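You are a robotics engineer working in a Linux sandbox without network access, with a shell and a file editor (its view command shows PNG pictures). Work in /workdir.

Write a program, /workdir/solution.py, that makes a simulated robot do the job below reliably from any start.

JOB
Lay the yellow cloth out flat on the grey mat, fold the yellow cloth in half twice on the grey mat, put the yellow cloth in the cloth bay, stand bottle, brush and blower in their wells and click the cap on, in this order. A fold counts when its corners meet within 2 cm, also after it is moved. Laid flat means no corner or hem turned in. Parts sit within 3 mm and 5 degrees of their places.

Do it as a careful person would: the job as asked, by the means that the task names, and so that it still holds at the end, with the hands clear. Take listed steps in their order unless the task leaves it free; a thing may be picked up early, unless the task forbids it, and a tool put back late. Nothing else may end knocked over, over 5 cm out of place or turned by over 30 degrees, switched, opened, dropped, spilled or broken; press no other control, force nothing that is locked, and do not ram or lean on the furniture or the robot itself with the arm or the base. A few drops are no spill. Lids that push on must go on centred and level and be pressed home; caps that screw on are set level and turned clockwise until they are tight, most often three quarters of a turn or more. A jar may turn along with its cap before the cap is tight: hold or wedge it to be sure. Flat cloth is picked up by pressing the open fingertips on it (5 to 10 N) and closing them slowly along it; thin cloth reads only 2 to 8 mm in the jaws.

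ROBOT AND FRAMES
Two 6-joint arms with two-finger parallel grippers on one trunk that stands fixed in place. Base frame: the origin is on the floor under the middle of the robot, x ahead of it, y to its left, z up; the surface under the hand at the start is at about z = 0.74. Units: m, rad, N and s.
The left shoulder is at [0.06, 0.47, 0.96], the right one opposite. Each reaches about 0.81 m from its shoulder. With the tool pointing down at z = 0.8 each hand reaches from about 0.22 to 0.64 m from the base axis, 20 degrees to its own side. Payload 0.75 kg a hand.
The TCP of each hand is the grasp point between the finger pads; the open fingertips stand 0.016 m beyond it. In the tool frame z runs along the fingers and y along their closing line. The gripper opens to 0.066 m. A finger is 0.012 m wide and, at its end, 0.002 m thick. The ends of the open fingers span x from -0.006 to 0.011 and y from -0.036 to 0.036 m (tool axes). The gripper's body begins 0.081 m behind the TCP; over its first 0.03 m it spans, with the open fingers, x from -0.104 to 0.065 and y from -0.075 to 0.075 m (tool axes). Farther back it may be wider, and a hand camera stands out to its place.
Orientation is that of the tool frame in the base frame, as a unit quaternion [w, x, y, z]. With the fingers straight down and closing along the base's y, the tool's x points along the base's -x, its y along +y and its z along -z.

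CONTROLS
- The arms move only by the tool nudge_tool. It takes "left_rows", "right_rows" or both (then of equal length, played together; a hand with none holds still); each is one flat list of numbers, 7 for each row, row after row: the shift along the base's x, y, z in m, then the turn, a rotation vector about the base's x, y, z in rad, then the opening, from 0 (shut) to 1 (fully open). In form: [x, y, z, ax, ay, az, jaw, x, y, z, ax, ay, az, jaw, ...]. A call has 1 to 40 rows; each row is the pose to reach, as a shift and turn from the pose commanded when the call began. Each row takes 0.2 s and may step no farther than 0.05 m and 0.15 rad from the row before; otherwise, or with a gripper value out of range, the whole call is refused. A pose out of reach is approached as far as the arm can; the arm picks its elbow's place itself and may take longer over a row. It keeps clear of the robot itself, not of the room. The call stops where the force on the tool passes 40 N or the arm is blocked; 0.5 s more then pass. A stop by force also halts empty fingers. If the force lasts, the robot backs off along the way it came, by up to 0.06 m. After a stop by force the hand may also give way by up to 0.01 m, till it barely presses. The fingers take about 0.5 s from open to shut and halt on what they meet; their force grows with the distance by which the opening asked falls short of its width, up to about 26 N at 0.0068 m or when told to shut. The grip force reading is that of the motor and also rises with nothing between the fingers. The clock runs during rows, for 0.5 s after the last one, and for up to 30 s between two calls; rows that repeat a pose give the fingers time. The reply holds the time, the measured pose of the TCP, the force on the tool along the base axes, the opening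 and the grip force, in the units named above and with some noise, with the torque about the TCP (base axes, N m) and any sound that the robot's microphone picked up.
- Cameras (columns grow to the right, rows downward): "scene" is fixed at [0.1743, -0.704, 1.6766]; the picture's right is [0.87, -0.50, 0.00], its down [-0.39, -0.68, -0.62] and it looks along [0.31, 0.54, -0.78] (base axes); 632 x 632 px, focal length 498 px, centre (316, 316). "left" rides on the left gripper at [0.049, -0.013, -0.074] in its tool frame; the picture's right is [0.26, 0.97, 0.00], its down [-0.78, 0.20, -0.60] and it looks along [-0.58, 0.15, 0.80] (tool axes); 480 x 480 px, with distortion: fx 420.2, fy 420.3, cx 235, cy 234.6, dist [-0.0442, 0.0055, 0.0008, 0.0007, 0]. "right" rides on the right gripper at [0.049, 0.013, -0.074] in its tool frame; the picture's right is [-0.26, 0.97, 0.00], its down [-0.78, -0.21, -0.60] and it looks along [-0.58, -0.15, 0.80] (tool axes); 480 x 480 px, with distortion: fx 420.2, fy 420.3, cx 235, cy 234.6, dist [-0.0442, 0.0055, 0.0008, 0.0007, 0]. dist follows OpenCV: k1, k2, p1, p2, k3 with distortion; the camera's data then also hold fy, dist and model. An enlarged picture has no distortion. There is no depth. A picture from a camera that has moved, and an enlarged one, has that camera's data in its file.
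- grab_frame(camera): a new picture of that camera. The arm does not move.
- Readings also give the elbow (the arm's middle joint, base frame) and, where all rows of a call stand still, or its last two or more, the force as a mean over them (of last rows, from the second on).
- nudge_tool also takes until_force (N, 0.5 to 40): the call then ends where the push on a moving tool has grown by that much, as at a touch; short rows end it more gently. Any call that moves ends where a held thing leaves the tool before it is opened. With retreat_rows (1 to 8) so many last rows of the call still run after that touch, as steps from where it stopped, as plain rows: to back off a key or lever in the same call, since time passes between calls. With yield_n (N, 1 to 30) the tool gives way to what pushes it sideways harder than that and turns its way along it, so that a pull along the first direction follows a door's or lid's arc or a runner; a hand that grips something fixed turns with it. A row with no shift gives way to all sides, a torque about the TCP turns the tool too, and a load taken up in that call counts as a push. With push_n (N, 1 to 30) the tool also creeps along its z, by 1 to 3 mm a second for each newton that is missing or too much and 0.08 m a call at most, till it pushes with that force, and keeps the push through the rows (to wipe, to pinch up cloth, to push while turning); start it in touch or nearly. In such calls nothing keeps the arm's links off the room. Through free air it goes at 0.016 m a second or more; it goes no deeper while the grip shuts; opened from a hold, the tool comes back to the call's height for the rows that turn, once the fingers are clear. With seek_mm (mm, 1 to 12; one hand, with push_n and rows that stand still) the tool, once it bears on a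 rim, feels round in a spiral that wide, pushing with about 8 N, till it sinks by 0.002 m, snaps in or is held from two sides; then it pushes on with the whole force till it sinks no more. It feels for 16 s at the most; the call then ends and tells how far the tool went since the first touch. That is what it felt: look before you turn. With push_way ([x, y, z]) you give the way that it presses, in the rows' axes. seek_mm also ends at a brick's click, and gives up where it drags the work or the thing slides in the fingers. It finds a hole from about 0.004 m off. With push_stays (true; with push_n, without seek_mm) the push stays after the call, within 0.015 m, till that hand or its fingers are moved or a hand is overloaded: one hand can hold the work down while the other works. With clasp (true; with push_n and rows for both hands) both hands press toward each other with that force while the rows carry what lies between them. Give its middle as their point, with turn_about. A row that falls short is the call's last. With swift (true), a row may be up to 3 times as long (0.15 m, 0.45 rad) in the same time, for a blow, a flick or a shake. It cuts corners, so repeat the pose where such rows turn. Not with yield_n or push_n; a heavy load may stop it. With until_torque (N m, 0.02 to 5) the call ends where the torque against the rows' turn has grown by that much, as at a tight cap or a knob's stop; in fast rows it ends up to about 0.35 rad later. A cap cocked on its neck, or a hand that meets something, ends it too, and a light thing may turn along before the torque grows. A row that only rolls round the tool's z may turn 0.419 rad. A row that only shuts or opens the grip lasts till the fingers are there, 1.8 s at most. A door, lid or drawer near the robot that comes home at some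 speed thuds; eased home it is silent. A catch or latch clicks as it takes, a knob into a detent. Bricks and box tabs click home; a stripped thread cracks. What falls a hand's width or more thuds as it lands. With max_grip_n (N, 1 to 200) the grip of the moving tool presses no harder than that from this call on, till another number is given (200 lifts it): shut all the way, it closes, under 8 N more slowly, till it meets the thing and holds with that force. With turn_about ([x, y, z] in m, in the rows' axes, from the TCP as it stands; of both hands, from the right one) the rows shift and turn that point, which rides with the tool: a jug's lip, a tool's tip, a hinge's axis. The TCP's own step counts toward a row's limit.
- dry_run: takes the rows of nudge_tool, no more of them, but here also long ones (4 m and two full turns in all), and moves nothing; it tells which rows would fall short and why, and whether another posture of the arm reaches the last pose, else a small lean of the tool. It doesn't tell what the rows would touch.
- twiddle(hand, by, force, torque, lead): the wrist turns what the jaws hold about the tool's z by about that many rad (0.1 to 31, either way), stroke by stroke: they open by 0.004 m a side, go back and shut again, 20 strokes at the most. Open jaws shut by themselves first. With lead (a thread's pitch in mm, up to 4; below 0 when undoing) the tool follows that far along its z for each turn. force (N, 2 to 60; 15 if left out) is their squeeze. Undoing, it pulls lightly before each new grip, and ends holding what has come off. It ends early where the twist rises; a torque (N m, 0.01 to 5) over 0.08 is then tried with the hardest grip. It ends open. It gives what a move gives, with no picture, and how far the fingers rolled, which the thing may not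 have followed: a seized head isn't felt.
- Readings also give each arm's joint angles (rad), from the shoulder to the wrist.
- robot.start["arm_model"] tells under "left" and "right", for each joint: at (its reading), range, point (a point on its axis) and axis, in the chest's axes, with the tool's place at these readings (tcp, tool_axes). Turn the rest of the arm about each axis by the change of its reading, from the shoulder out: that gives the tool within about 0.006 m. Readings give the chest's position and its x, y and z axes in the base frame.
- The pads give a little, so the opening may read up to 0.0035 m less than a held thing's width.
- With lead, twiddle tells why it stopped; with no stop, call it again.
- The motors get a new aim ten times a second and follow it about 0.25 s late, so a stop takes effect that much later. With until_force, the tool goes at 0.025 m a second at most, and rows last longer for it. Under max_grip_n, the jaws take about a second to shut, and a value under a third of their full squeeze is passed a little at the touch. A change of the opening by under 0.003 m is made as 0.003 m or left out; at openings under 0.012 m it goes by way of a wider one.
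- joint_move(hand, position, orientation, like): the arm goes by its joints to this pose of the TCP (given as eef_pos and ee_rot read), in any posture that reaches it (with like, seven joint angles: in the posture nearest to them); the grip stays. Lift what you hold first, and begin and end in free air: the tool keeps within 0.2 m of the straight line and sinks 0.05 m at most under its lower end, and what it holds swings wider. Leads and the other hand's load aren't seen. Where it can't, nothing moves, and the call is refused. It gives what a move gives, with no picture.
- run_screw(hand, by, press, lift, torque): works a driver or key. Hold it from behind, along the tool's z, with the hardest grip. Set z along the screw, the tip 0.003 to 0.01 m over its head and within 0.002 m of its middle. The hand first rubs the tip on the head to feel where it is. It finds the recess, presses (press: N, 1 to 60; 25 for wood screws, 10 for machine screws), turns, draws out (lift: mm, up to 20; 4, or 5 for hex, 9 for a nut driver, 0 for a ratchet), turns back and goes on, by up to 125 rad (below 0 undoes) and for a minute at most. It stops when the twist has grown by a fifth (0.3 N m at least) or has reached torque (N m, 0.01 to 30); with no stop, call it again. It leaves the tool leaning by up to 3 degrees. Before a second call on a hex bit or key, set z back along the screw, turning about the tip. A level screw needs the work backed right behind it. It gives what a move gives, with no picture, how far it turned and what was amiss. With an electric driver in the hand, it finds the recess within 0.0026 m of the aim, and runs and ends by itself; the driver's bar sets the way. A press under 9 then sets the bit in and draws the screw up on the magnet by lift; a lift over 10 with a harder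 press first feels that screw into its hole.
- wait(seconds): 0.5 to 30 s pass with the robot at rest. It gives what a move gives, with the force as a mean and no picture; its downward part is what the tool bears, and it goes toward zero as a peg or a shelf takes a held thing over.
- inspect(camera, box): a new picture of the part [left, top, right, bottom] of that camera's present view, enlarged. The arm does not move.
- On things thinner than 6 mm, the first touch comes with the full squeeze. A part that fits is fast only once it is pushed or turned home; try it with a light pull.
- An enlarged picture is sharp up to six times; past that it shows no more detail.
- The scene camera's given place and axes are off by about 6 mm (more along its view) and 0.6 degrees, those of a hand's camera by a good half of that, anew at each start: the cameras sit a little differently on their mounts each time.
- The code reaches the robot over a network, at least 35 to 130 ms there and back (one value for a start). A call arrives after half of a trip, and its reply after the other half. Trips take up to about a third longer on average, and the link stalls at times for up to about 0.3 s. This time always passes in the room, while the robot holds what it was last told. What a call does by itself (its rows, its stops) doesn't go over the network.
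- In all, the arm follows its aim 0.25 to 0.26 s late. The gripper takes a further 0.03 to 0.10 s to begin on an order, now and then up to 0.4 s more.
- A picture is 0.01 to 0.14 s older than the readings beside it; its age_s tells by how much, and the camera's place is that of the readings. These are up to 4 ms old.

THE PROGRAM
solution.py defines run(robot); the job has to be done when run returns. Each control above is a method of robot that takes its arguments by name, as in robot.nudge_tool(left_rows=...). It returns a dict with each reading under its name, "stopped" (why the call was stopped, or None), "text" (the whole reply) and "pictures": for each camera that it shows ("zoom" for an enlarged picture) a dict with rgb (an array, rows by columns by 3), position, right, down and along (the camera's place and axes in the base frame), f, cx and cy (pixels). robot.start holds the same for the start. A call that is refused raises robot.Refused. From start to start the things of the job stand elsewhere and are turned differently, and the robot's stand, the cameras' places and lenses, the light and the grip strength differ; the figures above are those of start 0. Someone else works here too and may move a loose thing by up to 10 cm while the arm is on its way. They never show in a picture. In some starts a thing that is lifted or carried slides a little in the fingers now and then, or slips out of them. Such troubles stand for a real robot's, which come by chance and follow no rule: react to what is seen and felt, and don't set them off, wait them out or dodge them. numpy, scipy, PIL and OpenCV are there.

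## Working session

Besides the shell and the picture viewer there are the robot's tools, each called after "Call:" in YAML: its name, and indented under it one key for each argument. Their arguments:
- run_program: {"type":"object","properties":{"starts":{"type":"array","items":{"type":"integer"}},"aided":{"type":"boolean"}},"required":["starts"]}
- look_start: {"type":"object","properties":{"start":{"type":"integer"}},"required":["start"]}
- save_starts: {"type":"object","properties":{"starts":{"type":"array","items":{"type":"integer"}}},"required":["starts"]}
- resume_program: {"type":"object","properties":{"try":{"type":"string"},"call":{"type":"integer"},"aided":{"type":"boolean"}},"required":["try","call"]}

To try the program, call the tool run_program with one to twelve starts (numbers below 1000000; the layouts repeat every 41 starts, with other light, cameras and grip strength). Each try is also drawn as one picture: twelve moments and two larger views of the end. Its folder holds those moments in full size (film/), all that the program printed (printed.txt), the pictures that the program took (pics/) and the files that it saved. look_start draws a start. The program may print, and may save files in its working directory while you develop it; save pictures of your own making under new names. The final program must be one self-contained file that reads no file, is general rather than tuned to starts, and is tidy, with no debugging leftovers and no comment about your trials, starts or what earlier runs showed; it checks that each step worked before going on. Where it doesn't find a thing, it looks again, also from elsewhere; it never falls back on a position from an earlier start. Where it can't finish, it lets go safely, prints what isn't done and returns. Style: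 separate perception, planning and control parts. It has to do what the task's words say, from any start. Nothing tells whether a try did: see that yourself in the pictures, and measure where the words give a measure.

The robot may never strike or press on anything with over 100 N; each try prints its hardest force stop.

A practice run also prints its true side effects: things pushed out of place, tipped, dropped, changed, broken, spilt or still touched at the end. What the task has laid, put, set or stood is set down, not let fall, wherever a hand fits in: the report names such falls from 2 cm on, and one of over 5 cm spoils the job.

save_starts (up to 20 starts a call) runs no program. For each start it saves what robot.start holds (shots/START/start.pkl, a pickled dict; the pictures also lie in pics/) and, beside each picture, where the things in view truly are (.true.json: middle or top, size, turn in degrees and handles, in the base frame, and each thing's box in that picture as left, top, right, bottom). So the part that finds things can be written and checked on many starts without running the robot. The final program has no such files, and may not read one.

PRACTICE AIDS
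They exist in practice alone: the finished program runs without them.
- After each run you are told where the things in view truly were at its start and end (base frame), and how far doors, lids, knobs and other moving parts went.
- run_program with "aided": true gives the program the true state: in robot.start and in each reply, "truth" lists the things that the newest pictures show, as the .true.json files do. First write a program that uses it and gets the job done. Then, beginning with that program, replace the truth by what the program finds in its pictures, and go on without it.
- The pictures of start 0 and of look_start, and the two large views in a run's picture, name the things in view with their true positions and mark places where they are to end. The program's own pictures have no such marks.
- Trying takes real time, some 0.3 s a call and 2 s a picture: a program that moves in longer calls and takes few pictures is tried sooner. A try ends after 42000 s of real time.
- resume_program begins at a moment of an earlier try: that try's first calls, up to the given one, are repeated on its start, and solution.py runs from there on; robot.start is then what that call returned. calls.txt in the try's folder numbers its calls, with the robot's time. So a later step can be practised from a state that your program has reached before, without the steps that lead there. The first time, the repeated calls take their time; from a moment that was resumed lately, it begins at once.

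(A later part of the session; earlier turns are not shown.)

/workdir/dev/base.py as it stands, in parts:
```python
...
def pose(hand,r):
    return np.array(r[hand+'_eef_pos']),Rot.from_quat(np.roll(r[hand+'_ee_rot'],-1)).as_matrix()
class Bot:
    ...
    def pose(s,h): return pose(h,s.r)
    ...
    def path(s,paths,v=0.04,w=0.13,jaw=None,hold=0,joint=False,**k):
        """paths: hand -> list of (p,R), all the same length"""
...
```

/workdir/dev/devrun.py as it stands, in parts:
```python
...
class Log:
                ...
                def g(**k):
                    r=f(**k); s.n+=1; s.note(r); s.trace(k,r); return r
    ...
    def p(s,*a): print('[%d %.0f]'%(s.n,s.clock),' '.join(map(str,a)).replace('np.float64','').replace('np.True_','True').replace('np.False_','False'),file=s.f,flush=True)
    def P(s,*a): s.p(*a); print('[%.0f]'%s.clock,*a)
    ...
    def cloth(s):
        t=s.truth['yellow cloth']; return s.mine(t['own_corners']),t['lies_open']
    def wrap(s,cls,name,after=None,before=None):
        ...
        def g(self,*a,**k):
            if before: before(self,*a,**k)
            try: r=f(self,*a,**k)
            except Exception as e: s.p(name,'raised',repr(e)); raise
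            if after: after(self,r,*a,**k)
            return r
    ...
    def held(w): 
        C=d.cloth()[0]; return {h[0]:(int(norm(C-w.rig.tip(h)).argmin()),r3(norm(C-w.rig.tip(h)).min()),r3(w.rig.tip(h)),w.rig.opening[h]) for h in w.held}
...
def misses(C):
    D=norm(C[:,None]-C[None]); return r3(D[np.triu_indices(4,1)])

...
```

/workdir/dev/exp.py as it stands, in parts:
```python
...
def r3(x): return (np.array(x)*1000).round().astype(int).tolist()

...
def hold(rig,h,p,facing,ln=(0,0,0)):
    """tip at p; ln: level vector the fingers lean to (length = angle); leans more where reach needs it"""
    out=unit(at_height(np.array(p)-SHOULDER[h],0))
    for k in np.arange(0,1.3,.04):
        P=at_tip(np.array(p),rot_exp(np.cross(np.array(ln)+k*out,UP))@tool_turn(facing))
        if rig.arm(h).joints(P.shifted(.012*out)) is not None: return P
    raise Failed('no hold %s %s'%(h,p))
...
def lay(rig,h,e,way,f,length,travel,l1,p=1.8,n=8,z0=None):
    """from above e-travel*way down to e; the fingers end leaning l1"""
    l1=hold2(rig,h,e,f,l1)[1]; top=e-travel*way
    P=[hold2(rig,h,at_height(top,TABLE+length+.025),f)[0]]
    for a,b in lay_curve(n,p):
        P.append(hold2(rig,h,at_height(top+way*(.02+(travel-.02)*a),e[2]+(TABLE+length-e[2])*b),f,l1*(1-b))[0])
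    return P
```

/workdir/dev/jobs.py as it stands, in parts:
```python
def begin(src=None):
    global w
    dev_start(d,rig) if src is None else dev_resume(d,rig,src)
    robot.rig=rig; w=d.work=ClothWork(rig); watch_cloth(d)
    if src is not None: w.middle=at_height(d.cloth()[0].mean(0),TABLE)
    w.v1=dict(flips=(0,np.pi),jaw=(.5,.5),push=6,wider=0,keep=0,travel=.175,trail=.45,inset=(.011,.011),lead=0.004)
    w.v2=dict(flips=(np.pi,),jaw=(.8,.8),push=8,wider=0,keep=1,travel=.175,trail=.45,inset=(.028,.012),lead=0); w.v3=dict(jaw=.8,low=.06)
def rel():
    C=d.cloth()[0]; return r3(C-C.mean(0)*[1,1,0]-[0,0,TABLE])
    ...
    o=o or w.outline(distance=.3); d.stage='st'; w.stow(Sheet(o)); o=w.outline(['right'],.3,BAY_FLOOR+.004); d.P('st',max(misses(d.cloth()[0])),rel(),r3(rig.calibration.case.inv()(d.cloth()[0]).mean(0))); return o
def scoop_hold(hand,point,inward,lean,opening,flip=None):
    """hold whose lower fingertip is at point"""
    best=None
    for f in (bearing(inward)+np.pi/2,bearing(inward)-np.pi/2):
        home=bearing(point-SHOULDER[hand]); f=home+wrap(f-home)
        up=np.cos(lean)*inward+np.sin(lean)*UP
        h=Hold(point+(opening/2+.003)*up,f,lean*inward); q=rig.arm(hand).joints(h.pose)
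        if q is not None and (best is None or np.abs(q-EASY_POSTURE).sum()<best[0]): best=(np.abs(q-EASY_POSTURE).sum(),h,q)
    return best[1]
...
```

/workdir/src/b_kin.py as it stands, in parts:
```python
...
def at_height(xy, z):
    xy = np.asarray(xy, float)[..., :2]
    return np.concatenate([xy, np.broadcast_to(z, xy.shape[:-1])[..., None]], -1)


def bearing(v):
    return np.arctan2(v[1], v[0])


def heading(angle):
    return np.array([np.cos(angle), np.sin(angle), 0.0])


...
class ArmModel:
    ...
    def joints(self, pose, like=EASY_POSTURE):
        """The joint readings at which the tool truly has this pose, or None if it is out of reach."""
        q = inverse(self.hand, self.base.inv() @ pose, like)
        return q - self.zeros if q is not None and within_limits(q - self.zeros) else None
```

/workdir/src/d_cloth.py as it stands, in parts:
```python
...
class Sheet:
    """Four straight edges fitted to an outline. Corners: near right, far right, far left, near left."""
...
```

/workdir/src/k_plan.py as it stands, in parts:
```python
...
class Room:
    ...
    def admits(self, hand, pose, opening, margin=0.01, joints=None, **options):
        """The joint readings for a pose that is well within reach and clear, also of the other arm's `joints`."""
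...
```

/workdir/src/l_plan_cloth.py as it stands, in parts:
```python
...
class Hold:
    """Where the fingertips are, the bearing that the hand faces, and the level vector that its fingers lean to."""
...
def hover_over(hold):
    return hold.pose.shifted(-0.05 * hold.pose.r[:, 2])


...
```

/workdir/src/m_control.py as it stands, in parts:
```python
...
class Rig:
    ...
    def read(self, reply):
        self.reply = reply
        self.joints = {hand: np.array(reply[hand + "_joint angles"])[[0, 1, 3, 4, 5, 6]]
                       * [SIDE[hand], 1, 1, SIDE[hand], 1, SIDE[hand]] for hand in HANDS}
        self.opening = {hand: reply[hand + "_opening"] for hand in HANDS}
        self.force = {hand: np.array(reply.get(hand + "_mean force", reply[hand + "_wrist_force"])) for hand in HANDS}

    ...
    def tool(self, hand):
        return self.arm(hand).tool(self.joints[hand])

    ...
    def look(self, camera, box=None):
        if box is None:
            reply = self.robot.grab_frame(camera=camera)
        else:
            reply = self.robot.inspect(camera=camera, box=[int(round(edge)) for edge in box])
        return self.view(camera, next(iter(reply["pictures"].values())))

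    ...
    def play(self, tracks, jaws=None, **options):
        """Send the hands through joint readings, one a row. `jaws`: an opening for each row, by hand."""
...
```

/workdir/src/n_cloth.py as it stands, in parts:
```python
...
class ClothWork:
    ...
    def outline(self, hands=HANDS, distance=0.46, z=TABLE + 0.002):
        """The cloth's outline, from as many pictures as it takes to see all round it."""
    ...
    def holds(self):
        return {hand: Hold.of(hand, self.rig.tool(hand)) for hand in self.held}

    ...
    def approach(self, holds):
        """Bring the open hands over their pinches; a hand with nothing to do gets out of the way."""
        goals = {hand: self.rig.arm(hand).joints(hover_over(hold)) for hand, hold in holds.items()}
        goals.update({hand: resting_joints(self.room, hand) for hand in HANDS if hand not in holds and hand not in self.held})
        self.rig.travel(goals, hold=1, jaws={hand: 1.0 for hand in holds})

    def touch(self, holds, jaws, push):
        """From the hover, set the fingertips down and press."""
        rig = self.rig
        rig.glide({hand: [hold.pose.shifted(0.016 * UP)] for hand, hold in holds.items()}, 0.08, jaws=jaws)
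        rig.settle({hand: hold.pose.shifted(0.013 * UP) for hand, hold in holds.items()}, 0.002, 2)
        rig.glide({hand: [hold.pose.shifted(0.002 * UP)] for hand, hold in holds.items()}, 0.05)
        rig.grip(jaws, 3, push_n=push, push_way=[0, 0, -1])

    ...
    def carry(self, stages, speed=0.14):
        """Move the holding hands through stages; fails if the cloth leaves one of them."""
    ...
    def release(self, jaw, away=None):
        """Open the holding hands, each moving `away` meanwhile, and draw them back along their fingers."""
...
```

```bash
cd /workdir; cat src/n_cloth.py
```

```text
# ======================================================================================================
# Control: the cloth
# ======================================================================================================
class ClothWork:
    """Spreads, folds and stows the cloth. Each fold is made by lifting the cloth along its middle."""

    def __init__(self, rig):
        self.rig, self.room, self.calibration = rig, rig.room, rig.calibration
        self.middle = self.calibration.mat([0.0, 0.3, TABLE])  # where the cloth is looked for first
        self.worn, self.opposite = [], False  # where corners were last let go, and whether they were opposite ones
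        self.held = {}  # by hand: the bearing that the held tip points to, from the bearing that the hand faces

    # ------------------------------------------------------------------------------------------ looking
    def outline(self, hands=HANDS, distance=0.46, z=TABLE + 0.002):
        """The cloth's outline, from as many pictures as it takes to see all round it."""
        rig, views = self.rig, []
        elsewhere = [self.calibration.mat([x, y, TABLE]) for x, y in ((0, 0), (0, 0.35), (0, -0.3), (0, 0.6), (0.25, 0.35))]
        targets = {hand: self.middle - 0.03 * unit(at_height(self.middle - SHOULDER[hand], 0)) for hand in hands}
        for tries in range(8):
            views += rig.sight(targets, distance, swing=0.4 * (tries % 3 - 1) * (tries > 1))
            outline = Outline(views, self.calibration, z)
            if not outline.found and not elsewhere:
                break
            wanted = [elsewhere.pop(0)] if not outline.found else [
                gap for gap in outline.gaps() if all(norm(gap - rig.tip(hand)) > 0.12 for hand in self.held)]
            if outline.found:
                self.middle = outline.centre
                if not wanted or tries >= 3:
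                    return outline
            targets = {min(hands, key=lambda hand: norm(point - SHOULDER[hand])): point for point in wanted[::-1]}
        raise Failed("the cloth is not to be seen")

    # ------------------------------------------------------------------------------------------ holding
    def holds(self):
        return {hand: Hold.of(hand, self.rig.tool(hand)) for hand in self.held}

    def grips(self, hand):
        return self.rig.opening[hand] > 0.0006

    def approach(self, holds):
        """Bring the open hands over their pinches; a hand with nothing to do gets out of the way."""
        goals = {hand: self.rig.arm(hand).joints(hover_over(hold)) for hand, hold in holds.items()}
        goals.update({hand: resting_joints(self.room, hand) for hand in HANDS if hand not in holds and hand not in self.held})
        self.rig.travel(goals, hold=1, jaws={hand: 1.0 for hand in holds})

    def touch(self, holds, jaws, push):
        """From the hover, set the fingertips down and press."""
        rig = self.rig
        rig.glide({hand: [hold.pose.shifted(0.016 * UP)] for hand, hold in holds.items()}, 0.08, jaws=jaws)
        rig.settle({hand: hold.pose.shifted(0.013 * UP) for hand, hold in holds.items()}, 0.002, 2)
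        rig.glide({hand: [hold.pose.shifted(0.002 * UP)] for hand, hold in holds.items()}, 0.05)
        rig.grip(jaws, 3, push_n=push, push_way=[0, 0, -1])

    def pinch(self, holds, jaws, push=6.0):
        """Press the fingertips down and close them."""
        rig = self.rig
        self.touch(holds, jaws, push)
        for _ in range(2):
            closing = {hand: [(1e-4 * (k % 2) * UP, LEVEL, max(0, rig.jaw[hand] * (3 - k) / 4)) for k in range(6)] for hand in holds}
            if not rig.send(closing):
                break
        self.held.update({hand: 0.0 for hand in holds})
        if not all(self.grips(hand) for hand in holds):
            raise Failed("a pinch came up empty")

    def pinch_tips(self, tips, across, turn=0.0, hem=False):
        """Pinch tips of the cloth, after a close look at each."""
        rig = self.rig
        joints = rig.joints if self.held else None
        plans = {hand: plan_tip_pinch(self.room, hand, tip, across[hand], turn, joints) for hand, tip in tips.items()}
        if hem:
            line = unit(tips["left"].point - tips["right"].point)
            other = {hand: plan_pinch(self.room, hand, tip.point + 0.011 * SIDE[hand] * line - 0.007 * unit(tip.out - (tip.out @ line) * line),
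                                      bearing(line) - np.pi / 2, 0.16, turn) for hand, tip in tips.items()}
            self.v["hem"] = None not in other.values()
            plans = other if self.v["hem"] else plans
        if None in plans.values():
            raise Failed("a corner is out of reach")
        holds = {hand: plan[0] for hand, plan in plans.items()}
        self.approach(holds)
        for hand, tip in tips.items():
            close = Outline([rig.look(hand)], self.calibration)
            near = [other for other in (close.tips if close.found else []) if norm(other.point - tip.point) < 0.025]
            if near:
                shift = min(near, key=lambda other: norm(other.point - tip.point) - 0.01 * other.score).point - tip.point
                moved = holds[hand].at(holds[hand].tip + shift)
                holds[hand] = moved if rig.arm(hand).joints(moved.pose) is not None else holds[hand]
            elif not close.found or norm(close.points - tip.point).min() > 0.035:
                raise Failed("the corner is no longer there")
        self.pinch(holds, {hand: 0.7 if across[hand] else 0.47 for hand in holds})
        self.held.update({hand: bearing(tip.out) - holds[hand].facing for hand, tip in tips.items()})

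    def carry(self, stages, speed=0.14):
        """Move the holding hands through stages; fails if the cloth leaves one of them."""
        rig = self.rig
        poses = plan_carry(self.room, rig.joints, stages)
        for _ in range(3):
            stopped = rig.glide(poses, speed)
            if not all(self.grips(hand) for hand in poses):
                raise Failed("the cloth slipped out")
            if not stopped:
                return
            reached = np.sum([[rig.tool(hand).gap(pose)[0] for pose in way] for hand, way in poses.items()], 0).argmin()
            poses = {hand: way[min(reached + 1, len(way) - 1):] for hand, way in poses.items()}
        raise Failed("the hands were stopped: " + stopped)

    def lay(self, ends, way, length, travel, trail, fullness=1.6, speed=0.11):
        """Lift the cloth clear, and lay it along `way` until the hands are at `ends`."""
        stages = lay_stages(ends, way, length, travel, trail, fullness)
        rising = blend(self.holds(), stages[0], 0.15)
        self.carry([{hand: hold.at(at_height(hold.tip, stages[0][hand].tip[2])) for hand, hold in rising.items()}, stages[0]])
        self.rig.wait(0.8)
        self.carry(stages[1:], speed)

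    def release(self, jaw, away=None):
        """Open the holding hands, each moving `away` meanwhile, and draw them back along their fingers."""
        rig, hands = self.rig, list(self.held)
        self.held = {}
        if away:
            rig.glide({hand: [rig.first_in_reach(hand, [rig.tool(hand).shifted(away[hand])])] for hand in hands}, 0.03,
                      jaws={hand: jaw for hand in hands})
        else:
            rig.grip({hand: jaw for hand in hands}, 2)
        rig.withdraw(hands)

    def put_down(self):
        """After a failure: lower what is still held to the table, and let go."""
        empty = {hand: self.held.pop(hand) for hand in list(self.held) if not self.grips(hand)}
        if empty:
            self.rig.grip({hand: 0.5 for hand in empty})
            self.rig.withdraw(empty)
        if len(self.held) == 1:
            self.rig.rest(*(hand for hand in HANDS if hand not in self.held))
        holds = self.holds()
        if holds:
            middle = np.mean([hold.tip for hold in holds.values()], 0)
            height = middle[2] - TABLE
            goal = np.array([self.calibration.mat.p[0] - 0.08, 0.0 if len(holds) == 2 else -0.1 * SIDE[next(iter(holds))], 0.0])
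            shift = at_height(goal - middle, 0) * min(1.0, height / 0.1) if height > 0.03 else LEVEL
            self.carry([{hand: hold.at(at_height(hold.tip + shift, TABLE + 0.012)) for hand, hold in holds.items()}])
            self.worn = [self.rig.tip(hand) for hand in holds]
            self.release(0.6)

    # ---------------------------------------------------------------------------------------- spreading
    def span(self):
        return norm(self.rig.tip("left") - self.rig.tip("right"))

    def corner_holds(self, middle, way, span, height):
        """Holds for two corners that lead the cloth along `way`, each hand turned as its corner would have it."""
        holds = {}
        for hand, hold in self.holds().items():
            tip = at_height(middle - SIDE[hand] * span / 2 * LEFTWARD, TABLE + height)
            facing = hold.facing + wrap(bearing(way - SIDE[hand] * LEFTWARD) - hold.facing - self.held[hand])
            home = bearing(tip - SHOULDER[hand])
            holds[hand] = Hold(tip, np.clip(facing, home - 2.2, home + 2.2))
        return holds

    def take_from_heap(self, outline):
        """Take the likeliest corner with the right hand, draw it out, and take a second one with the left."""
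        rig, mat = self.rig, self.calibration.mat
        options = [(tip.score * freshness(tip, self.worn) * np.exp(-0.3 * plan[1]) * (1.3 if hand == "right" else 1), hand, tip)
                   for tip in outline.tips for hand in HANDS for plan in [plan_tip_pinch(self.room, hand, tip, True)] if plan]
        if not options:
            raise Failed("no corner of the cloth is in reach")
        _, hand, tip = max(options, key=lambda option: option[0])
        self.pinch_tips({hand: tip}, {hand: True})
        place = np.array([mat.p[0] - 0.08, -0.03, TABLE])
        if hand == "left":
            self.drag("left", place + 0.012 * UP, 0.1)
            self.release(0.6)
            self.middle = place + 0.12 * LEFTWARD
            outline = self.outline(["left"], 0.4)
            self.worn = [place - 0.02 * LEFTWARD]
            if choose_pair(self.room, edge_candidates(outline, self.worn)):
                return None
            self.pinch_tips({"right": outline.tip_near(self.worn[0])}, {"right": True})
        self.drag("right", place - 0.07 * LEFTWARD + 0.07 * UP, 0.07, 0.5 * LEFTWARD)
        self.middle = place + 0.08 * LEFTWARD
        outline, held = self.outline(["left"], 0.42), at_height(rig.tip("right"), TABLE)
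        options = [(tip.score * np.exp(-0.3 * plan[1] - (max(0, apart - 0.2) / 0.12) ** 2), tip) for tip in outline.tips
                   for apart in [norm(tip.point - held)] if apart > 0.09
                   for plan in [plan_tip_pinch(self.room, "left", tip, True, 0.0, rig.joints)] if plan]
        if not options:
            raise Failed("no second corner is in reach")
        tip = max(options, key=lambda option: option[0])[1]
        self.pinch_tips({"left": tip}, {"left": True})
        return outline

    def drag(self, hand, goal, lift, lean=LEVEL):
        """Lift a held tip and draw it to the goal, where it points to the right."""
        hold = self.holds()[hand]
        home = bearing(goal - SHOULDER[hand])
        end = Hold(goal, np.clip(hold.facing + wrap(-np.pi / 2 - hold.facing - self.held[hand]), home - 1.9, home + 1.9), lean)
        ways = [hold.towards(end, t) for t in (0.25, 0.7)]
        self.carry([{hand: way.at(at_height(way.tip, TABLE + lift))} for way in ways] + [{hand: end}])

    def stretch(self, middle, way):
        """Draw the two held corners apart until the cloth between them is taut. Gives their distance."""
        self.carry([self.corner_holds(middle, way, max(0.2, min(self.span(), 0.27)), 0.1)])
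        for _ in range(10):
            before = self.span()
            self.rig.grip({"left": 0.0}, 10, push_n=3, push_way=[0, 1, 0])
            if not all(self.grips(hand) for hand in HANDS):
                raise Failed("the cloth slipped out")
            if self.span() < before + 0.006 or self.span() > 0.35:
                break
        return self.span()

    def spread_once(self, outline):
        """Take two corners, let the cloth hang from them, and lay it. Tells whether it was laid towards the robot."""
        v = self.v = self.vary()
        opposite, self.opposite = self.opposite, False
        tips = choose_pair(self.room, apex_candidates(outline, self.worn) if opposite else edge_candidates(outline, self.worn))
        square = tips is not None and all(tip.square for tip in tips.values())
        if tips is None:
            outline = self.take_from_heap(outline)
            if outline is None:
                return False
        else:
            left, right = (tips[hand].point for hand in HANDS)
            v["hem"] = v["hem"] and square and np.cross(left - right, outline.centre - right)[2] < 0
            self.pinch_tips(tips, {hand: not tip.square for hand, tip in tips.items()}, edge_turn(tips), v["hem"])
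        left, right = (self.rig.tip(hand) for hand in HANDS)
        way = AHEAD * (1 if np.cross(left - right, outline.centre - right)[2] > 0 else -1)
        middle, span = cloth_place(self.room), self.span()
        v.update(square=square, span0=span)
        if outline.area > 0.6 * CLOTH_SIDE ** 2:
            span = 0.305 - sum(0.009 if tips and tips[hand].square else 0.022 for hand in HANDS)
        else:
            span = self.stretch(np.array([middle[0], -0.02, 0]), way) - 0.008
            if span > 0.33:
                self.carry([self.corner_holds(np.array([middle[0], -0.02, 0]) + 0.04 * way, way, span, 0.012)])
                self.worn, self.opposite = [self.rig.tip(hand) - 0.015 * SIDE[hand] * LEFTWARD for hand in HANDS], True
                self.release(0.6)
                return False
        v["flip"] = v["flip"] and square and way[0] > 0
        if v["flip"]:
            way, self.held = -way, {hand: out + np.pi for hand, out in self.held.items()}
        if way[0] > 0 or outline.area < 0.6 * CLOTH_SIDE ** 2:
            middle[1] = (middle[1] - 0.02) / 2
        v.update(way=way[0], span=span)
        ends = self.corner_holds(middle + (CLOTH_SIDE / 2 - 0.022) * way, way, span - v["slack"], 0.006)
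        start = max(ends["left"].tip[0] - 0.325 * way[0], PLATFORM_FRONT + 0.035)
        self.lay(ends, way, 0.285, abs(ends["left"].tip[0] - start), v["trail"], speed=v["speed"])
        self.worn = [end.tip + 0.01 * unit(way - SIDE[hand] * LEFTWARD) for hand, end in ends.items()]
        self.release(0.5, {hand: 0.013 * (-SIDE[hand] * LEFTWARD if v["hem"] else unit(way - SIDE[hand] * LEFTWARD)) for hand in HANDS} if v["outward"] else None)
        self.middle = middle
        return way[0] < 0

    def draw_out(self, outline):
        """Press the fingertips on the near hem and draw the pleats out of it."""
        rig = self.rig
        holds, strokes = plan_drawing(self.room, outline, Sheet(outline))
        self.approach(holds)
        self.touch(holds, {hand: 1.0 for hand in HANDS}, 6.0)
        rig.glide({hand: [rig.tool(hand).shifted(strokes[hand])] for hand in HANDS}, 0.03, push_n=6.0, push_way=[0, 0, -1])
        rig.withdraw(HANDS)
        self.worn = [point + strokes[hand] for hand, point in zip(HANDS, self.worn)]

    def lies_flat(self, outline):
        if outline.area < 0.94 * CLOTH_SIDE ** 2:
            return False
        sheet = Sheet(outline)
        on_mat = np.abs(self.calibration.mat.inv()(outline.points)[:, :2]).max() < MAT_HALF + 0.002
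        return on_mat and sheet.size_error(CLOTH_SIDE, CLOTH_SIDE) < 0.014 and sheet.ragged < 0.009 and sheet.blunt.max() < 0.011

    def only_pleated(self, outline):
        """Whether the far half of the cloth lies well."""
        if outline.area < 0.68 * CLOTH_SIDE ** 2:
            return False
        sheet = Sheet(outline)
        return sheet.sides[1] > CLOTH_SIDE - 0.02 and sheet.blunt[1:3].max() < 0.013

    def spread(self):
        """Lay the cloth again and again until it is flat on the mat. Gives its edges."""
        drawings = 0
        for _ in range(self.rounds):
            outline = self.outline()
            if self.lies_flat(outline):
                return Sheet(outline)
            try:
                if drawings and self.only_pleated(outline):
                    drawings -= 1
                    self.draw_out(outline)
                else:
                    drawings = 0
                    drawings = 1 * self.spread_once(outline)
            except Failed as trouble:
                print("spreading:", trouble)
                self.put_down()
        raise Failed("the cloth does not lie flat")

    # ------------------------------------------------------------------------------------------ folding
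    def fold(self, points, crease, way, turn, v):
        """Pinch the cloth at two points of its middle line, lift it, turn it, and lay both halves along `way`."""
        holds = plan_fold_pinches(self.room, points, turn, v["flips"])
        self.approach(holds)
        self.pinch(holds, dict(zip(HANDS, v["jaw"])), v["push"])
        line = points["left"] - points["right"]
        turn += wrap(np.pi / 2 - bearing(line))
        half = rot_z(turn) @ unit(line) * (self.span() + v["wider"]) / 2
        ends = {hand: Hold(at_height(crease - SIDE[hand] * half, TABLE + 0.008), hold.facing + turn, v["keep"] * rot_z(turn) @ hold.lean)
                for hand, hold in holds.items()}
        self.lay(ends, way, 0.14, v["travel"], v["trail"], 1.8)
        self.release(0.2, {hand: 0.004 * way for hand in HANDS})
        self.middle = at_height(crease - 0.065 * way, TABLE)

    def fold_first(self, sheet):
        """Fold along the line between the middles of the left and right edges; the strip then points at the robot."""
        v, mat = self.v1, self.calibration.mat
        near_right, far_right, far_left, near_left = sheet.corners
        edges = {"left": (near_left + far_left) / 2, "right": (near_right + far_right) / 2}
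        points = {hand: edge + SIDE[hand] * v["inset"][hand == "right"] * sheet.across + v["lead"] * sheet.ahead for hand, edge in edges.items()}
        self.fold(points, np.array([mat.p[0] - 0.035, -0.135, 0]), -LEFTWARD, np.pi / 2, v)

    def fold_second(self, strip):
        """Fold the strip along the line between the middles of its long edges."""
        v, mat = self.v2, self.calibration.mat
        near_right, far_right, far_left, near_left = strip.corners
        edges = {"left": (near_left + far_left) / 2, "right": (near_right + far_right) / 2}
        points = {hand: edge + SIDE[hand] * v["inset"][hand == "right"] * strip.across + v["lead"] * strip.ahead for hand, edge in edges.items()}
        self.fold(points, np.array([self.calibration.case.p[0] - 0.068, min(-0.08, mat.p[1] + 0.06), 0]), -AHEAD, 0.0, v)

    def stow(self, square):
        """Pinch the folded cloth at its right edge, and draw it over the case's wall into the bay."""
        v, case = self.v3, self.calibration.case
        edge = (square.corners[0] + square.corners[1]) / 2
        plan = plan_pinch(self.room, "right", edge + (0.004 + v["jaw"] * JAW_SPAN / 2) * square.across, bearing(square.ahead), both_ways=False)
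        if plan is None:
            raise Failed("the cloth is out of reach")
        hold = plan[0]
        self.approach({"right": hold})
        self.pinch({"right": hold}, {"right": v["jaw"]}, 8.0)
        facing = hold.facing + wrap(bearing(case.r[:, 1]) - bearing(square.across))
        end = Hold(case([0.0, -0.064, BAY_FLOOR + 0.012]), facing)
        if v["low"]:
            top = CASE_TOP + v["low"]
            self.carry([{"right": hold.at(hold.tip - 0.02 * square.across + 0.03 * UP)}] + [{"right": end.at(case([0, y, z]), lean * case.r[:, 1])} for y, z, lean in (
                (0.15, top, 0.3), (0.06, top, 0.3), (0.0, CASE_TOP + 0.035, 0.4), (-0.045, CASE_TOP + 0.005, 0.4), (-0.064, BAY_FLOOR + 0.012, 0.3))], 0.08)
        else:
            self.carry([{"right": hold.at(hold.tip + 0.02 * square.across + 0.07 * UP)}, {"right": hold.at(hold.tip + 0.06 * square.across + 0.17 * UP)}])
            self.lay({"right": end}, -case.r[:, 1], 0.14, 0.16, 0.4, 1.8)
        self.release(0.25)
        self.middle = case([0, 0, TABLE])
```

```bash
cd /workdir; cat dev/runner.py dev/lib.py dev/devrun.py dev/mock.py dev/pics.py dev/sheet.py dev/summ.py
```

```text
import sys; sys.path.insert(0,'/workdir/dev')
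from devrun import *
def run(robot):
    seed=seed_of(); name=None
    for f in sorted(glob.glob(f'/workdir/queue/{seed}_*.py')):
        try: os.rename(f,f+'.taken'); name=f; break
        except OSError: pass
    code=open(name+'.taken').read() if name else open('/workdir/queue/all.py').read()
    open('job.py','w').write(code); print(name,time.strftime('%X'))
    d=Log(robot); rig=Rig(robot); G=dict(globals(),d=d,rig=rig,robot=robot,seed=seed,rng=np.random.default_rng(seed))
    try: exec(compile(open('/workdir/dev/jobs.py').read(),'jobs.py','exec'),G); exec(compile(code,'job.py','exec'),G)
    except Exception as e:
        d.P('ERR',[(f.filename.split("/")[-1],f.lineno) for f in traceback.extract_tb(sys.exc_info()[2])[1:] if 'devrun' not in f.filename],repr(e))
    finally: d.save()
import os,glob,pickle,sys,json
os.environ.setdefault('OMP_NUM_THREADS','1'); os.environ.setdefault('OPENBLAS_NUM_THREADS','1')
for _f in sorted(glob.glob('/workdir/src/*.py')): exec(compile(open(_f).read(),_f,'exec'))
np.set_printoptions(precision=4,suppress=True,linewidth=170)
from montage import montage
def rd_joints(r):
    return {h:np.array(r[h+'_joint angles'])[[0,1,3,4,5,6]]*[SIDE[h],1,1,SIDE[h],1,SIDE[h]] for h in HANDS}
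def mkview(cam,pic,r): return View(cam,pic,rd_joints(r),{h:r[h+'_opening'] for h in HANDS})
def shot(i):
    s=pickle.load(open(f'/workdir/shots/{i}/start.pkl','rb')); T={}
    for c in ['scene','left','right']:
        for x in json.load(open(f'/workdir/shots/{i}/pics/000_{c}.true.json'))['things']: T[x['name']]=x
    return {c:mkview(c,s['pictures'][c],s) for c in s['pictures']},T
SHOTS=list(range(46))+[82,83,1000,2001]
def load_log(run):
    L=pickle.load(open(f'/workdir/runs/{run}/log.pkl','rb'))
    for e in L:
        v=View.__new__(View); v.__dict__.update(e['view']); v.pose=Pose(*v.pose); v.read=Pose(*v.read); e['v']=v
    return L
def load_cal(seed):
    rough,err,cov,bay,pic,_=pickle.load(open(f'/workdir/dev/cal_{seed}.pkl','rb')); cal=Calibration(rough[:3],rough[3:]); cal.adopt(err); cal.covariance=cov; cal.bay=bay; return cal
"""logging harness around src"""
import sys,time,traceback; sys.path.insert(0,'/workdir/dev')
from exp import *
import lib
class Log:
    def __init__(s,robot):
        s.robot=robot; s.truth={}; s.L=[]; s.t0=time.time(); s.f=open('log.txt','w'); s.g=open('trace.txt','w'); s.clock=0; s.n=0; s.stage='start'; s.rig=None; s.events=[]
        s.note(robot.start)
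        for n in ('nudge_tool','wait','grab_frame','inspect'):
            def wrapf(f):
                def g(**k):
                    r=f(**k); s.n+=1; s.note(r); s.trace(k,r); return r
                return g
            setattr(robot,n,wrapf(getattr(robot,n)))
        look=Rig.look
        def look2(rig,cam,box=None):
            v=look(rig,cam,box); s.L.append(dict(v=v,stage=s.stage,n=s.n,clock=s.clock,truth=dict(s.truth))); return v
        Rig.look=look2
    def note(s,r):
        s.clock=r.get('clock',s.clock)
        for t in r.get('truth') or []: s.truth[t['name']]=t
        if r.get('stopped'): s.p('STOP',r['stopped'])
    def trace(s,k,r):
        if 'left_wrist_force' in r: print(s.n,'%.1f'%s.clock,{a:(len(b)//7 if a.endswith('rows') else b) for a,b in k.items()},*[(h[0],r3(r[h+'_eef_pos']),[round(x) for x in r[h+'_wrist_force']],r[h+'_opening']) for h in HANDS],r.get('stopped') or '',file=s.g,flush=True)
    def p(s,*a): print('[%d %.0f]'%(s.n,s.clock),' '.join(map(str,a)).replace('np.float64','').replace('np.True_','True').replace('np.False_','False'),file=s.f,flush=True)
    def P(s,*a): s.p(*a); print('[%.0f]'%s.clock,*a)
    def mine(s,p): return s.rig.calibration.case(np.array(p)-np.r_[s.bay,0])
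    def cloth(s):
        t=s.truth['yellow cloth']; return s.mine(t['own_corners']),t['lies_open']
    def wrap(s,cls,name,after=None,before=None):
        f=getattr(cls,name)
        def g(self,*a,**k):
            if before: before(self,*a,**k)
            try: r=f(self,*a,**k)
            except Exception as e: s.p(name,'raised',repr(e)); raise
            if after: after(self,r,*a,**k)
            return r
        setattr(cls,name,g)
    def zoom(s,c,r=.3):
        v=s.scene; px=v.project(c); h=min(r*v.focal[0]/norm(c-v.pose.p),315); px=np.clip(px,h,631-h)
        return s.rig.look('scene',[px[0]-h,px[1]-h,px[0]+h,px[1]+h])
    def save(s):
        out=[]
        for e in s.L:
            d=e['v'].__dict__.copy(); d['pose']=(d['pose'].p,d['pose'].r); d['read']=(d['read'].p,d['read'].r); d['rgb']=cv2.imencode('.png',d['rgb'])[1].tobytes()
            out.append({**{k:v for k,v in e.items() if k!='v'},'view':d})
        cal=s.rig.calibration; lf=s.rig.room.leaflet
        pickle.dump(dict(L=out,cal=(cal.rough,cal.errors,cal.covariance),bay=getattr(s,'bay',None),events=s.events,leaflet=(lf.p,lf.r)),open('dev.pkl','wb'))
        print('real',round(time.time()-s.t0))
def load_dev(run):
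    D=pickle.load(open(f'/workdir/runs/{run}/dev.pkl','rb'))
    cal=Calibration(D['cal'][0][:3],D['cal'][0][3:]); cal.adopt(D['cal'][1]); cal.covariance=D['cal'][2]; D['cal']=cal
    for e in D['L']:
        v=View.__new__(View); v.__dict__.update(e['view']); v.pose=Pose(*v.pose); v.read=Pose(*v.read); v.rgb=cv2.imdecode(np.frombuffer(v.rgb,np.uint8),1); e['v']=v
    D['mine']=lambda p: cal.case(np.array(p)-np.r_[D['bay'],0])
    return D
def dev_start(d,rig):
    robot=d.robot; d.rig=rig
    V={c:rig.view(c,p) for c,p in robot.start['pictures'].items()}
    cal=rig.calibration=Calibration(*find_fixtures(list(V.values()),{h:rig.arm(h) for h in HANDS})); rig.room=Room(cal)
    cal.add(V['scene']); d.scene=V['scene']; d.bay=np.array(d.truth['cloth bay']['top'][:2])
    for h in HANDS: cal.add_fingers(V[h]); cal.add(V[h])
    views=list(V.values())
    for R,L in [((-.05,0,0,-.5,0,.42),(0,.12,0,-.3,0,.42)),((-.1,.15,.5,-.1,.3,.36),(.0,.1,.5,.2,-.5,.33)),((0,0,-.7,0,-.3,.3),(-.05,.1,-.5,.1,.6,.3)),((0,.3,.3,.2,-.6,.3),(0,.2,-.2,-.2,-.3,.4))]:
        g={'right':plan_view(rig.room,'right',cal.case([R[0],R[1],TABLE]),R[5],None,*R[2:5])}
        g['left']=plan_view(rig.room,'left',cal.mat([L[0],L[1],TABLE]),L[5],{**rig.joints,**g} if g['right'] is not None else None,*L[2:5])
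        g={h:q for h,q in g.items() if q is not None}
        rig.travel(g,hold=1)
        for h in g: views.append(rig.look(h)); cal.add(views[-1])
    lf=find_leaflet(views,cal)
    if lf is not None: rig.room.leaflet,rig.room.leaflet_half=lf,LEAFLET_HALF+.02
    d.p('doubt',[round(cal.doubt(h,cal.mat([0,.1*-SIDE[h],.78]))*1000,1) for h in HANDS],'leaflet',None if lf is None else (r3(cal.mat.inv()(lf.p)),round(np.degrees(bearing(lf.r[:,0])))))
    true_parts(d)
def watch_cloth(d):
    def state(): C,o=d.cloth(); return r3(C),o
    def held(w): 
        C=d.cloth()[0]; return {h[0]:(int(norm(C-w.rig.tip(h)).argmin()),r3(norm(C-w.rig.tip(h)).min()),r3(w.rig.tip(h)),w.rig.opening[h]) for h in w.held}
    def after_outline(w,o,*a,**k):
        C,op=d.cloth(); d.events.append(dict(kind='outline',stage=d.stage,n=d.n,points=o.points,known=o.known,centre=o.centre,area=o.area,C=C,open=op,tips=[(t.index,t.point,t.out,t.angles) for t in o.tips]))
        d.p('outline area %.2f'%(o.area/CLOTH_SIDE**2),state(),[(round(t.score,2),int(norm(C-t.point).argmin()),r3(norm((C-t.point)[:,:2]).min())) for t in o.tips if t.score>.2])
        if o.area>.2*CLOTH_SIDE**2 and (o.area>.85*CLOTH_SIDE**2 or d.stage!='spread'):
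            sh=Sheet(o); d.p('   sheet',r3(sh.sides),'ragged',r3(sh.ragged),'blunt',r3(sh.blunt),'true sides',r3(norm(C-np.roll(C,-1,0))))
    d.wrap(ClothWork,'outline',after_outline)
    d.wrap(ClothWork,'pinch',lambda w,r,*a,**k:d.p('pinched',held(w),state()),lambda w,holds,jaws,*a:d.p('pinch',{h[0]:(r3(x.tip),round(x.facing,2),round(norm(x.lean),2),jaws[h]) for h,x in holds.items()},state()))
    d.wrap(ClothWork,'carry',lambda w,r,*a,**k:d.p('carried',held(w),state()))
    d.wrap(ClothWork,'stretch',lambda w,r,*a,**k:d.p('stretched',r3(r),held(w)))
    d.wrap(ClothWork,'release',lambda w,r,*a,**k:d.p('released',state()))
    def laid(w,r,*a,**k): d.p('variant',{a:round(float(b),3) for a,b in w.v.items()}); d.events.append(dict(kind='lay',n=d.n,v=dict(w.v)))
    d.wrap(ClothWork,'spread_once',laid)
    d.wrap(ClothWork,'draw_out',lambda w,r,*a,**k:(d.p('drawn',state()),d.events.append(dict(kind='draw',n=d.n))))
    def hang(rig,r,*a,**k):
        if d.work.held: d.p('hang',held(d.work),state()); d.zoom(np.mean([rig.tip(h) for h in d.work.held],0)-.1*UP,.27)
    d.wrap(Rig,'wait',hang)
def misses(C):
    D=norm(C[:,None]-C[None]); return r3(D[np.triu_indices(4,1)])

def dev_resume(d,rig,run):
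    """take the calibration of an earlier try"""
    d.rig=rig
    if isinstance(run,int): cal=load_cal(run); d.bay=cal.bay; pic=pickle.load(open(f'/workdir/dev/cal_{run}.pkl','rb'))[4]; lf=None
    else: D=load_dev(run); cal=D['cal']; d.bay=D['bay']; lf=Pose(*D['leaflet']); pic=pickle.load(open(f'/workdir/shots/{int(run.split("start")[1])}/start.pkl','rb'))['pictures']['scene']
    rig.calibration=cal; rig.room=Room(cal); d.scene=rig.view('scene',pic)
    for h in HANDS:
        if d.robot.start[h+'_grasp_force']>5: rig.jaw[h]=0.
    if lf is not None: rig.room.leaflet,rig.room.leaflet_half=lf,LEAFLET_HALF+.02
    rig.look('scene'); true_parts(d)
"""kinematic stand-in for the robot: python mock.py START [file]"""
import sys,os,runpy; from copy import deepcopy; sys.path.insert(0,'/workdir/dev')
from lib import *
class Mock:
    class Refused(Exception): pass
    def __init__(s,seed):
        s.start=pickle.load(open(f'/workdir/shots/{seed}/start.pkl','rb')); V,s.T=shot(seed)
        s.start['truth']=list(s.T.values()); s.r={k:v for k,v in s.start.items() if k!='pictures'}
        s.q=rd_joints(s.start); s.held={}; s.t=0; s.n=0
        for h in HANDS: s.r[h+'_opening']=.066
    def reply(s,pics=None):
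        r=dict(s.r); r['clock']=s.t; r['stopped']=None; r['pictures']=pics or {}; r['truth']=deepcopy(list(s.T.values())); s.n+=1
        for h in HANDS:
            q=s.q[h]*[SIDE[h],1,1,SIDE[h],1,SIDE[h]]; r[h+'_joint angles']=list(np.insert(q,2,0))
        return r
    def nudge_tool(s,**k):
        n=0
        for h in HANDS:
            if h+'_rows' not in k: continue
            rows=np.array(k[h+'_rows']).reshape(-1,7); assert 1<=len(rows)<=40; assert n in (0,len(rows)); n=len(rows)
            P0=forward(h,s.q[h]); last=P0
            for row in rows:
                P=Pose(P0.p+row[:3],rot_exp(row[3:6])@P0.r); g=last.gap(P); assert g[0]<=.0505 and g[1]<=.151,('row too long',g); last=P
                q=inverse(h,P,s.q[h])
                if q is not None: s.q[h]=q
                else: print('mock: out of reach',h,P.p)
            C=s.T['yellow cloth']['own_corners']; tip=forward(h,s.q[h])(TIP)
            if rows[-1,6]<.02 and h not in s.held: s.held[h]=int(norm(np.array(C)-tip).argmin())
            if rows[-1,6]>.1: s.held.pop(h,None)
            if h in s.held: C[s.held[h]]=list(tip)
            s.r[h+'_opening']=max(.066*rows[-1,6],.003)
        s.t+=n*.2+.5
        return s.reply()
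    def wait(s,seconds): s.t+=seconds; return s.reply()
    def grab_frame(s,camera):
        p=dict(s.start['pictures'][camera]); 
        if camera!='scene':
            P=forward(camera,s.q[camera])@CAMERA_MOUNT[camera]; p.update(position=P.p,right=P.r[:,0],down=P.r[:,1],along=P.r[:,2],rgb=p['rgb']*0+90)
            v=View(camera,p,s.q,None)
            if getattr(s,"rig",None): v.pose=s.rig.calibration.camera_pose(v)
            img=np.ascontiguousarray(p['rgb']); C=np.array(s.poly if getattr(s,'poly',None) is not None else s.T['yellow cloth']['own_corners']); C=at_height(C,TABLE); C=C[np.argsort([bearing(c-C.mean(0)) for c in C])]
            pts=np.vstack([np.linspace(a,b,12) for a,b in zip(C,np.roll(C,-1,0))]); fill(img,v.project(pts),(200,170,30)); p['rgb']=img
        return s.reply({camera:p})
    def inspect(s,camera,box): return Mock.grab_frame(s,camera)
if __name__=='__main__':
    import traceback
    for seed in sys.argv[1].split(','):
        d=f'/tmp/mock_start{seed}'; os.makedirs(d,exist_ok=True); os.chdir(d); m=Mock(int(seed)); os.environ['MOCK']='1'
        print('== start',seed)
        try: runpy.run_path(sys.argv[2] if len(sys.argv)>2 else '/workdir/solution.py')['run'](m)
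        except Exception: print([(f.filename.split("/")[-1],f.lineno) for f in traceback.extract_tb(sys.exc_info()[2])[1:]],repr(sys.exc_info()[1]))
        print('sim',round(m.t),'calls',m.n)
"""python pics.py RUN out cols [from] [to]: all pictures of a run"""
import sys; sys.path.insert(0,'/workdir/dev')
from devrun import *
L=load_dev(sys.argv[1])['L']; a=int(sys.argv[4]) if len(sys.argv)>4 else 0; b=int(sys.argv[5]) if len(sys.argv)>5 else 9999
L=[e for e in L if a<=e['n']<=b]
montage([e['v'].rgb for e in L],sys.argv[2],int(sys.argv[3]),400,[f"{e['n']} {e['v'].camera} {e['stage']}" for e in L])
"""python sheet.py RUN out [filter]: top views at each outline event, and hang pictures"""
import sys; sys.path.insert(0,'/workdir/dev')
from devrun import *
def topimg(views,cal,c,half=.24,cell=.0012):
    n=int(2*half/cell); g=ground_grid(c[:2]-half,(n,n),cell,TABLE+.002)[::-1,::-1]
    img=np.zeros((n,n,3),np.uint8); done=np.zeros((n,n),bool)
    for v in sorted(views,key=lambda v:norm(v.pose.p[:2]-c[:2])):
        px=v.project(g); ok=v.shows(g,2)&(sample(robot_mask(v,cal.arm).astype(np.float32),px)<.01)&~done
        img[ok]=sample(v.rgb,px,0)[ok]; done|=ok
    to=lambda p:(int((c[1]+half-p[1])/cell),int((c[0]+half-p[0])/cell))
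    return img,to
def tiles(run,hang=True):
    D=load_dev(run); cal=D['cal']; out=[]; ev={e['n']:e for e in D['events'] if e['kind']=='outline'}; L=D['L']
    for i,e in enumerate(L):
        if e['v'].camera=='scene':
            if hang: out.append((e['v'].rgb,f"{e['n']} scene"))
        elif e['n'] in ev:
            E=ev[e['n']]; vs=[e['v']]; j=i-1
            while j>=0 and L[j]['v'].camera!='scene' and np.allclose(L[j]['truth']['yellow cloth']['own_corners'],e['truth']['yellow cloth']['own_corners'],atol=.002) and len(vs)<5: vs.append(L[j]['v']); j-=1
            img,to=topimg(vs,cal,E['centre'])
            for k,c in enumerate(E['C']): cv2.circle(img,to(c),5,(255,0,0),1); cv2.putText(img,str(k),tuple(np.add(to(c),6)),0,.45,(255,0,0),1)
            for t in E['tips']:
                T=Tip(*t)
                if T.score>.2: cv2.line(img,to(T.point),to(T.point+.03*T.score*T.out),(0,255,0),1)
            out.append((img,f"{e['n']} {E['stage']} {E['open']}"))
    return out
if __name__=='__main__':
    T=sum([tiles(r,'nohang' not in sys.argv) for r in sys.argv[1].split(',')],[])
    montage([t[0] for t in T],sys.argv[2],int(sys.argv[3]) if len(sys.argv)>3 else 4,400,[t[1] for t in T])
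import sys,re,glob
for f in sorted(glob.glob(f'/workdir/runs/{sys.argv[1]}_start*/log.txt'),key=lambda f:int(f.split('start')[1].split('/')[0])):
    out=[]; 
    for l in open(f):
        m=re.match(r'\[(\d+) (\d+)\] (\w+)(.*)',l)
        if not m: continue
        n,t,k,rest=m.groups()
        if k=='outline': out.append('(%s)'%re.search(r'\]\], ([\d.]+)\)',rest).group(1))
        elif k=='pinched': out.append('p'+''.join('%s%s:%s'%x for x in re.findall(r"'(\w)': \((\d), (\d+)",rest)))
        elif k=='variant':
            v=eval(rest); out.append('L[%s]'%''.join([c for c,ok in (('h',v.get('hem')),('f',v.get('flip')),('s',v['slack']>.01),('t',v['trail']),('q',v['speed']>.2),('o',v['outward']),('S',v.get('square')),('+',v.get('way',0)>0),('-',v.get('way',0)<0)) if ok]))
        elif k=='drawn': out.append('D')
        elif k=='stretched': out.append('str'+rest.split()[0])
        elif 'raised' in rest and k in('spread_once','draw_out'): out.append('X:'+rest.split("'")[1][:14])
        elif k=='spread': break
    print(f.split('start')[1].split('/')[0],' '.join(out))
```

Call:
resume_program:
  try: "023_start2"
  call: 90
  aided: true

```text
start 2: the program ran to its end; ended at 148 s after 1 calls; force stops 0; side effects: none; picture: runs/024_start2/film.png
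truly, at the start (base frame, m): yellow cloth middle [0.498, 0.123, 0.76], its own corners [[0.409, 0.2, 0.75], [0.433, 0.126, 0.741], [0.521, 0.012, 0.742], [0.519, 0.205, 0.752]], 24% lying open; cloth bay top [0.473, -0.47, 0.752], turned -90.0 degrees; screen cleaner bottle middle [0.323, -0.343, 0.799], turned 158.0 degrees; red vent brush middle [0.329, -0.498, 0.79], turned -90.0 degrees; black dust blower middle [0.329, -0.565, 0.798], turned -90.0 degrees; blue spray cap middle [0.329, -0.44, 0.762], turned -90.0 degrees; cleaning board middle [0.467, -0.47, 0.744], turned -90.0 degrees; blue cleaning case middle [0.502, -0.47, 0.762], turned -90.0 degrees; white lead plug middle [0.596, -0.643, 0.752], turned 0.0 degrees
truly, at the end (base frame, m): yellow cloth middle [0.457, -0.097, 0.744], its own corners [[0.622, -0.046, 0.741], [0.613, -0.036, 0.745], [0.303, -0.013, 0.749], [0.305, -0.022, 0.741]], 48% lying open; grey mat top [0.485, -0.12, 0.74], turned -90.0 degrees; cloth bay top [0.473, -0.47, 0.752], turned -90.0 degrees; screen cleaner bottle middle [0.323, -0.343, 0.799], turned 158.0 degrees; red vent brush middle [0.329, -0.498, 0.79], turned -90.0 degrees; black dust blower middle [0.329, -0.565, 0.798], turned -90.0 degrees; blue spray cap middle [0.329, -0.44, 0.762], turned -90.0 degrees
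/workdir/queue/2_c.py 08:30:53
[148] ERR [('job.py', 4), ('jobs.py', 26), ('jobs.py', 24)] TypeError("'NoneType' object is not subscriptable")
real 1
```

```bash
cd /workdir; python - <<'E'
s=open('dev/jobs.py').read()
s=s[:s.index('def scoop_hold')]
s+='''def edge_hold(hand,edge,inward,thick,jaw,gap):
    span=jaw*JAW_SPAN; home=bearing(edge-SHOULDER[hand]); f=home+wrap(bearing(inward)+np.pi/2-home,np.pi)
    for tilt in (0,.1,.2,.3,.4,.5):
        h=Hold(edge+(span/2-gap)*inward+thick/2*UP,f,(thick/span+.02)*inward+tilt*heading(f))
        if rig.room.admits(hand,h.pose,span,.005) is not None and rig.room.admits(hand,hover_over(h),span,.005) is not None: return h
def edge_pinch(hand,edge,inward,thick,jaw=.5,gap=.006,push=6,grow=.15,n=10,pin=1.,then=None):
    h=edge_hold(hand,edge,inward,thick,jaw,gap); w.approach({hand:h}); C0=d.cloth()[0]
    w.touch({hand:h},{hand:jaw},push); d.p('down',r3(rig.tip(hand)-h.tip),rig.force[hand]); rig.look(hand)
    h=Hold.of(hand,rig.tool(hand)); side=lambda x:np.sign(x.pose.r[:,1]@inward)*x.pose.r[:,1]
    pivot=h.tip+pin*jaw*JAW_SPAN/2*side(h); qs=[]; js=[]
    for k in range(1,n+3):
        t=min(1,k/n); j=jaw*(1-t); g=h.at(h.tip,h.lean+grow*t*t*inward); g=g.at(pivot-pin*max(j*JAW_SPAN,.004)/2*side(g))
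        qs.append(rig.arm(hand).joints(g.pose,rig.joints[hand])); js.append(j)
    rig.play({hand:np.array(qs)},{hand:js}); w.held[hand]=0.
    d.P('edge',hand,rig.opening[hand],r3(rig.tip(hand)-g.tip),'corners moved',r3(d.cloth()[0]-C0)); rig.look(hand)
    if then: g=w.holds()[hand]; w.carry([{hand:g.at(g.tip+.006*UP,then*inward)}],.08)
def true_strip():
    return w.outline(distance=.38)
def f2e(o=None,jaw=(.5,.5),gap=.006,push=6,grow=.15,pin=1.,lean=.5,wider=0,trail=.45,travel=.175,rel_jaw=.35,thick=.0035):
    o=o or w.outline(distance=.38); d.stage='f2'; s=Sheet(o); nr,fr,fl,nl=s.corners
    E={'left':(nl+fl)/2,'right':(nr+fr)/2}
    for hand,k in (('right',1),('left',0)):
        near=o.points[np.abs((o.points-E[hand])@s.ahead)<.008]; inw=SIDE[hand]*s.across
        edge=E[hand]+((near-E[hand])@inw).min()*inw
        edge_pinch(hand,edge,inw,thick,jaw[k],gap,push,grow,10,pin,.75 if hand=='right' else None)
    H=w.holds(); line=H['left'].tip-H['right'].tip; turn=wrap(np.pi/2-bearing(line)); half=LEFTWARD*(w.span()+wider)/2
    crease=np.array([rig.calibration.case.p[0]-.068,min(-.08,rig.calibration.mat.p[1]+.06),0])
    ends={hand:Hold(at_height(crease-SIDE[hand]*half,TABLE+.008),x.facing+turn,lean*SIDE[hand]*LEFTWARD) for hand,x in H.items()}
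    w.lay(ends,-AHEAD,.145,travel,trail,1.8); d.p('laid',rel()); w.release(rel_jaw); w.middle=at_height(crease+.065*AHEAD,TABLE)
    o=w.outline(distance=.3); d.P('f2',max(misses(d.cloth()[0])),rel(),d.n); return o
def ste(o=None,jaw=.65,gap=.006,push=6,grow=.2,pin=1.,thick=.007,low=.06):
    o=o or w.outline(distance=.3); d.stage='st'; s=Sheet(o); case=rig.calibration.case
    E=(s.corners[0]+s.corners[1])/2; near=o.points[np.abs((o.points-E)@s.ahead)<.008]; edge=E+((near-E)@s.across).min()*s.across
    edge_pinch('right',edge,s.across,thick,jaw,gap,push,grow,10,pin); hold=w.holds()['right']
    end=Hold(case([0,-.06,BAY_FLOOR+.012]),hold.facing+wrap(bearing(case.r[:,1])-bearing(s.across))); top=CASE_TOP+low
    w.carry([{"right": hold.at(hold.tip - 0.02 * s.across + 0.03 * UP)}] + [{"right": end.at(case([0, y, z]), lean * case.r[:, 1])} for y, z, lean in (
        (0.15, top, 0.3), (0.06, top, 0.3), (0.0, CASE_TOP + 0.035, 0.4), (-0.04, CASE_TOP + 0.005, 0.4), (-0.055, BAY_FLOOR + 0.012, 0.3))], 0.08)
    w.release(.3); w.middle=case([0,0,TABLE])
    o=w.outline(['right'],.3,BAY_FLOOR+.004); d.P('st',max(misses(d.cloth()[0])),rel(),r3(rig.calibration.case.inv()(d.cloth()[0]).mean(0))); return o
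'''
open('dev/jobs.py','w').write(s)
E
cat > /tmp/smoke.py <<'E'
import sys; sys.path.insert(0,'/workdir/dev')
from devrun import *
def run(robot):
    d=Log(robot); rig=Rig(robot); G=dict(globals(),d=d,rig=rig,robot=robot,seed=2)
    exec(compile(open('/workdir/dev/jobs.py').read(),'jobs.py','exec'),G)
    exec('''
begin(2); robot.poly=[[.62,-.04,0],[.3,-.015,0],[.295,-.17,0],[.61,-.19,0]]; w.middle=np.array([.46,-.1,.74])
o=f2e()
robot.poly=[[.56,-.0,0],[.40,-.0,0],[.4,-.16,0],[.56,-.16,0]]
ste()
''',G)
E
cd dev; python mock.py 2 /tmp/smoke.py; cd ..; rm -f queue/*; echo "begin(2); ste(f2e())" > queue/2_a.py
```

```text
== start 2
[15] edge right 0.003 [7, 3, 18] corners moved [[0, 0, 0], [0, 0, 0], [-65, -166, 21], [0, 0, 0]]
[29] edge left 0.003 [6, -6, 26] corners moved [[0, 0, 0], [0, 0, 0], [1, 90, 0], [0, 0, 0]]
[45] f2 350 [[-35, 99, 10], [-11, 25, 1], [-30, -229, 5], [75, 105, 12]] 35
[58] edge right 0.003 [7, 4, 20] corners moved [[0, 0, 0], [0, 0, 0], [65, 1, 12], [0, 0, 0]]
[74] st 731 [[-48, 198, 10], [-24, 124, 1], [11, -526, 3], [62, 204, 12]] [-16, 472, 746]
sim 74 calls 56
```

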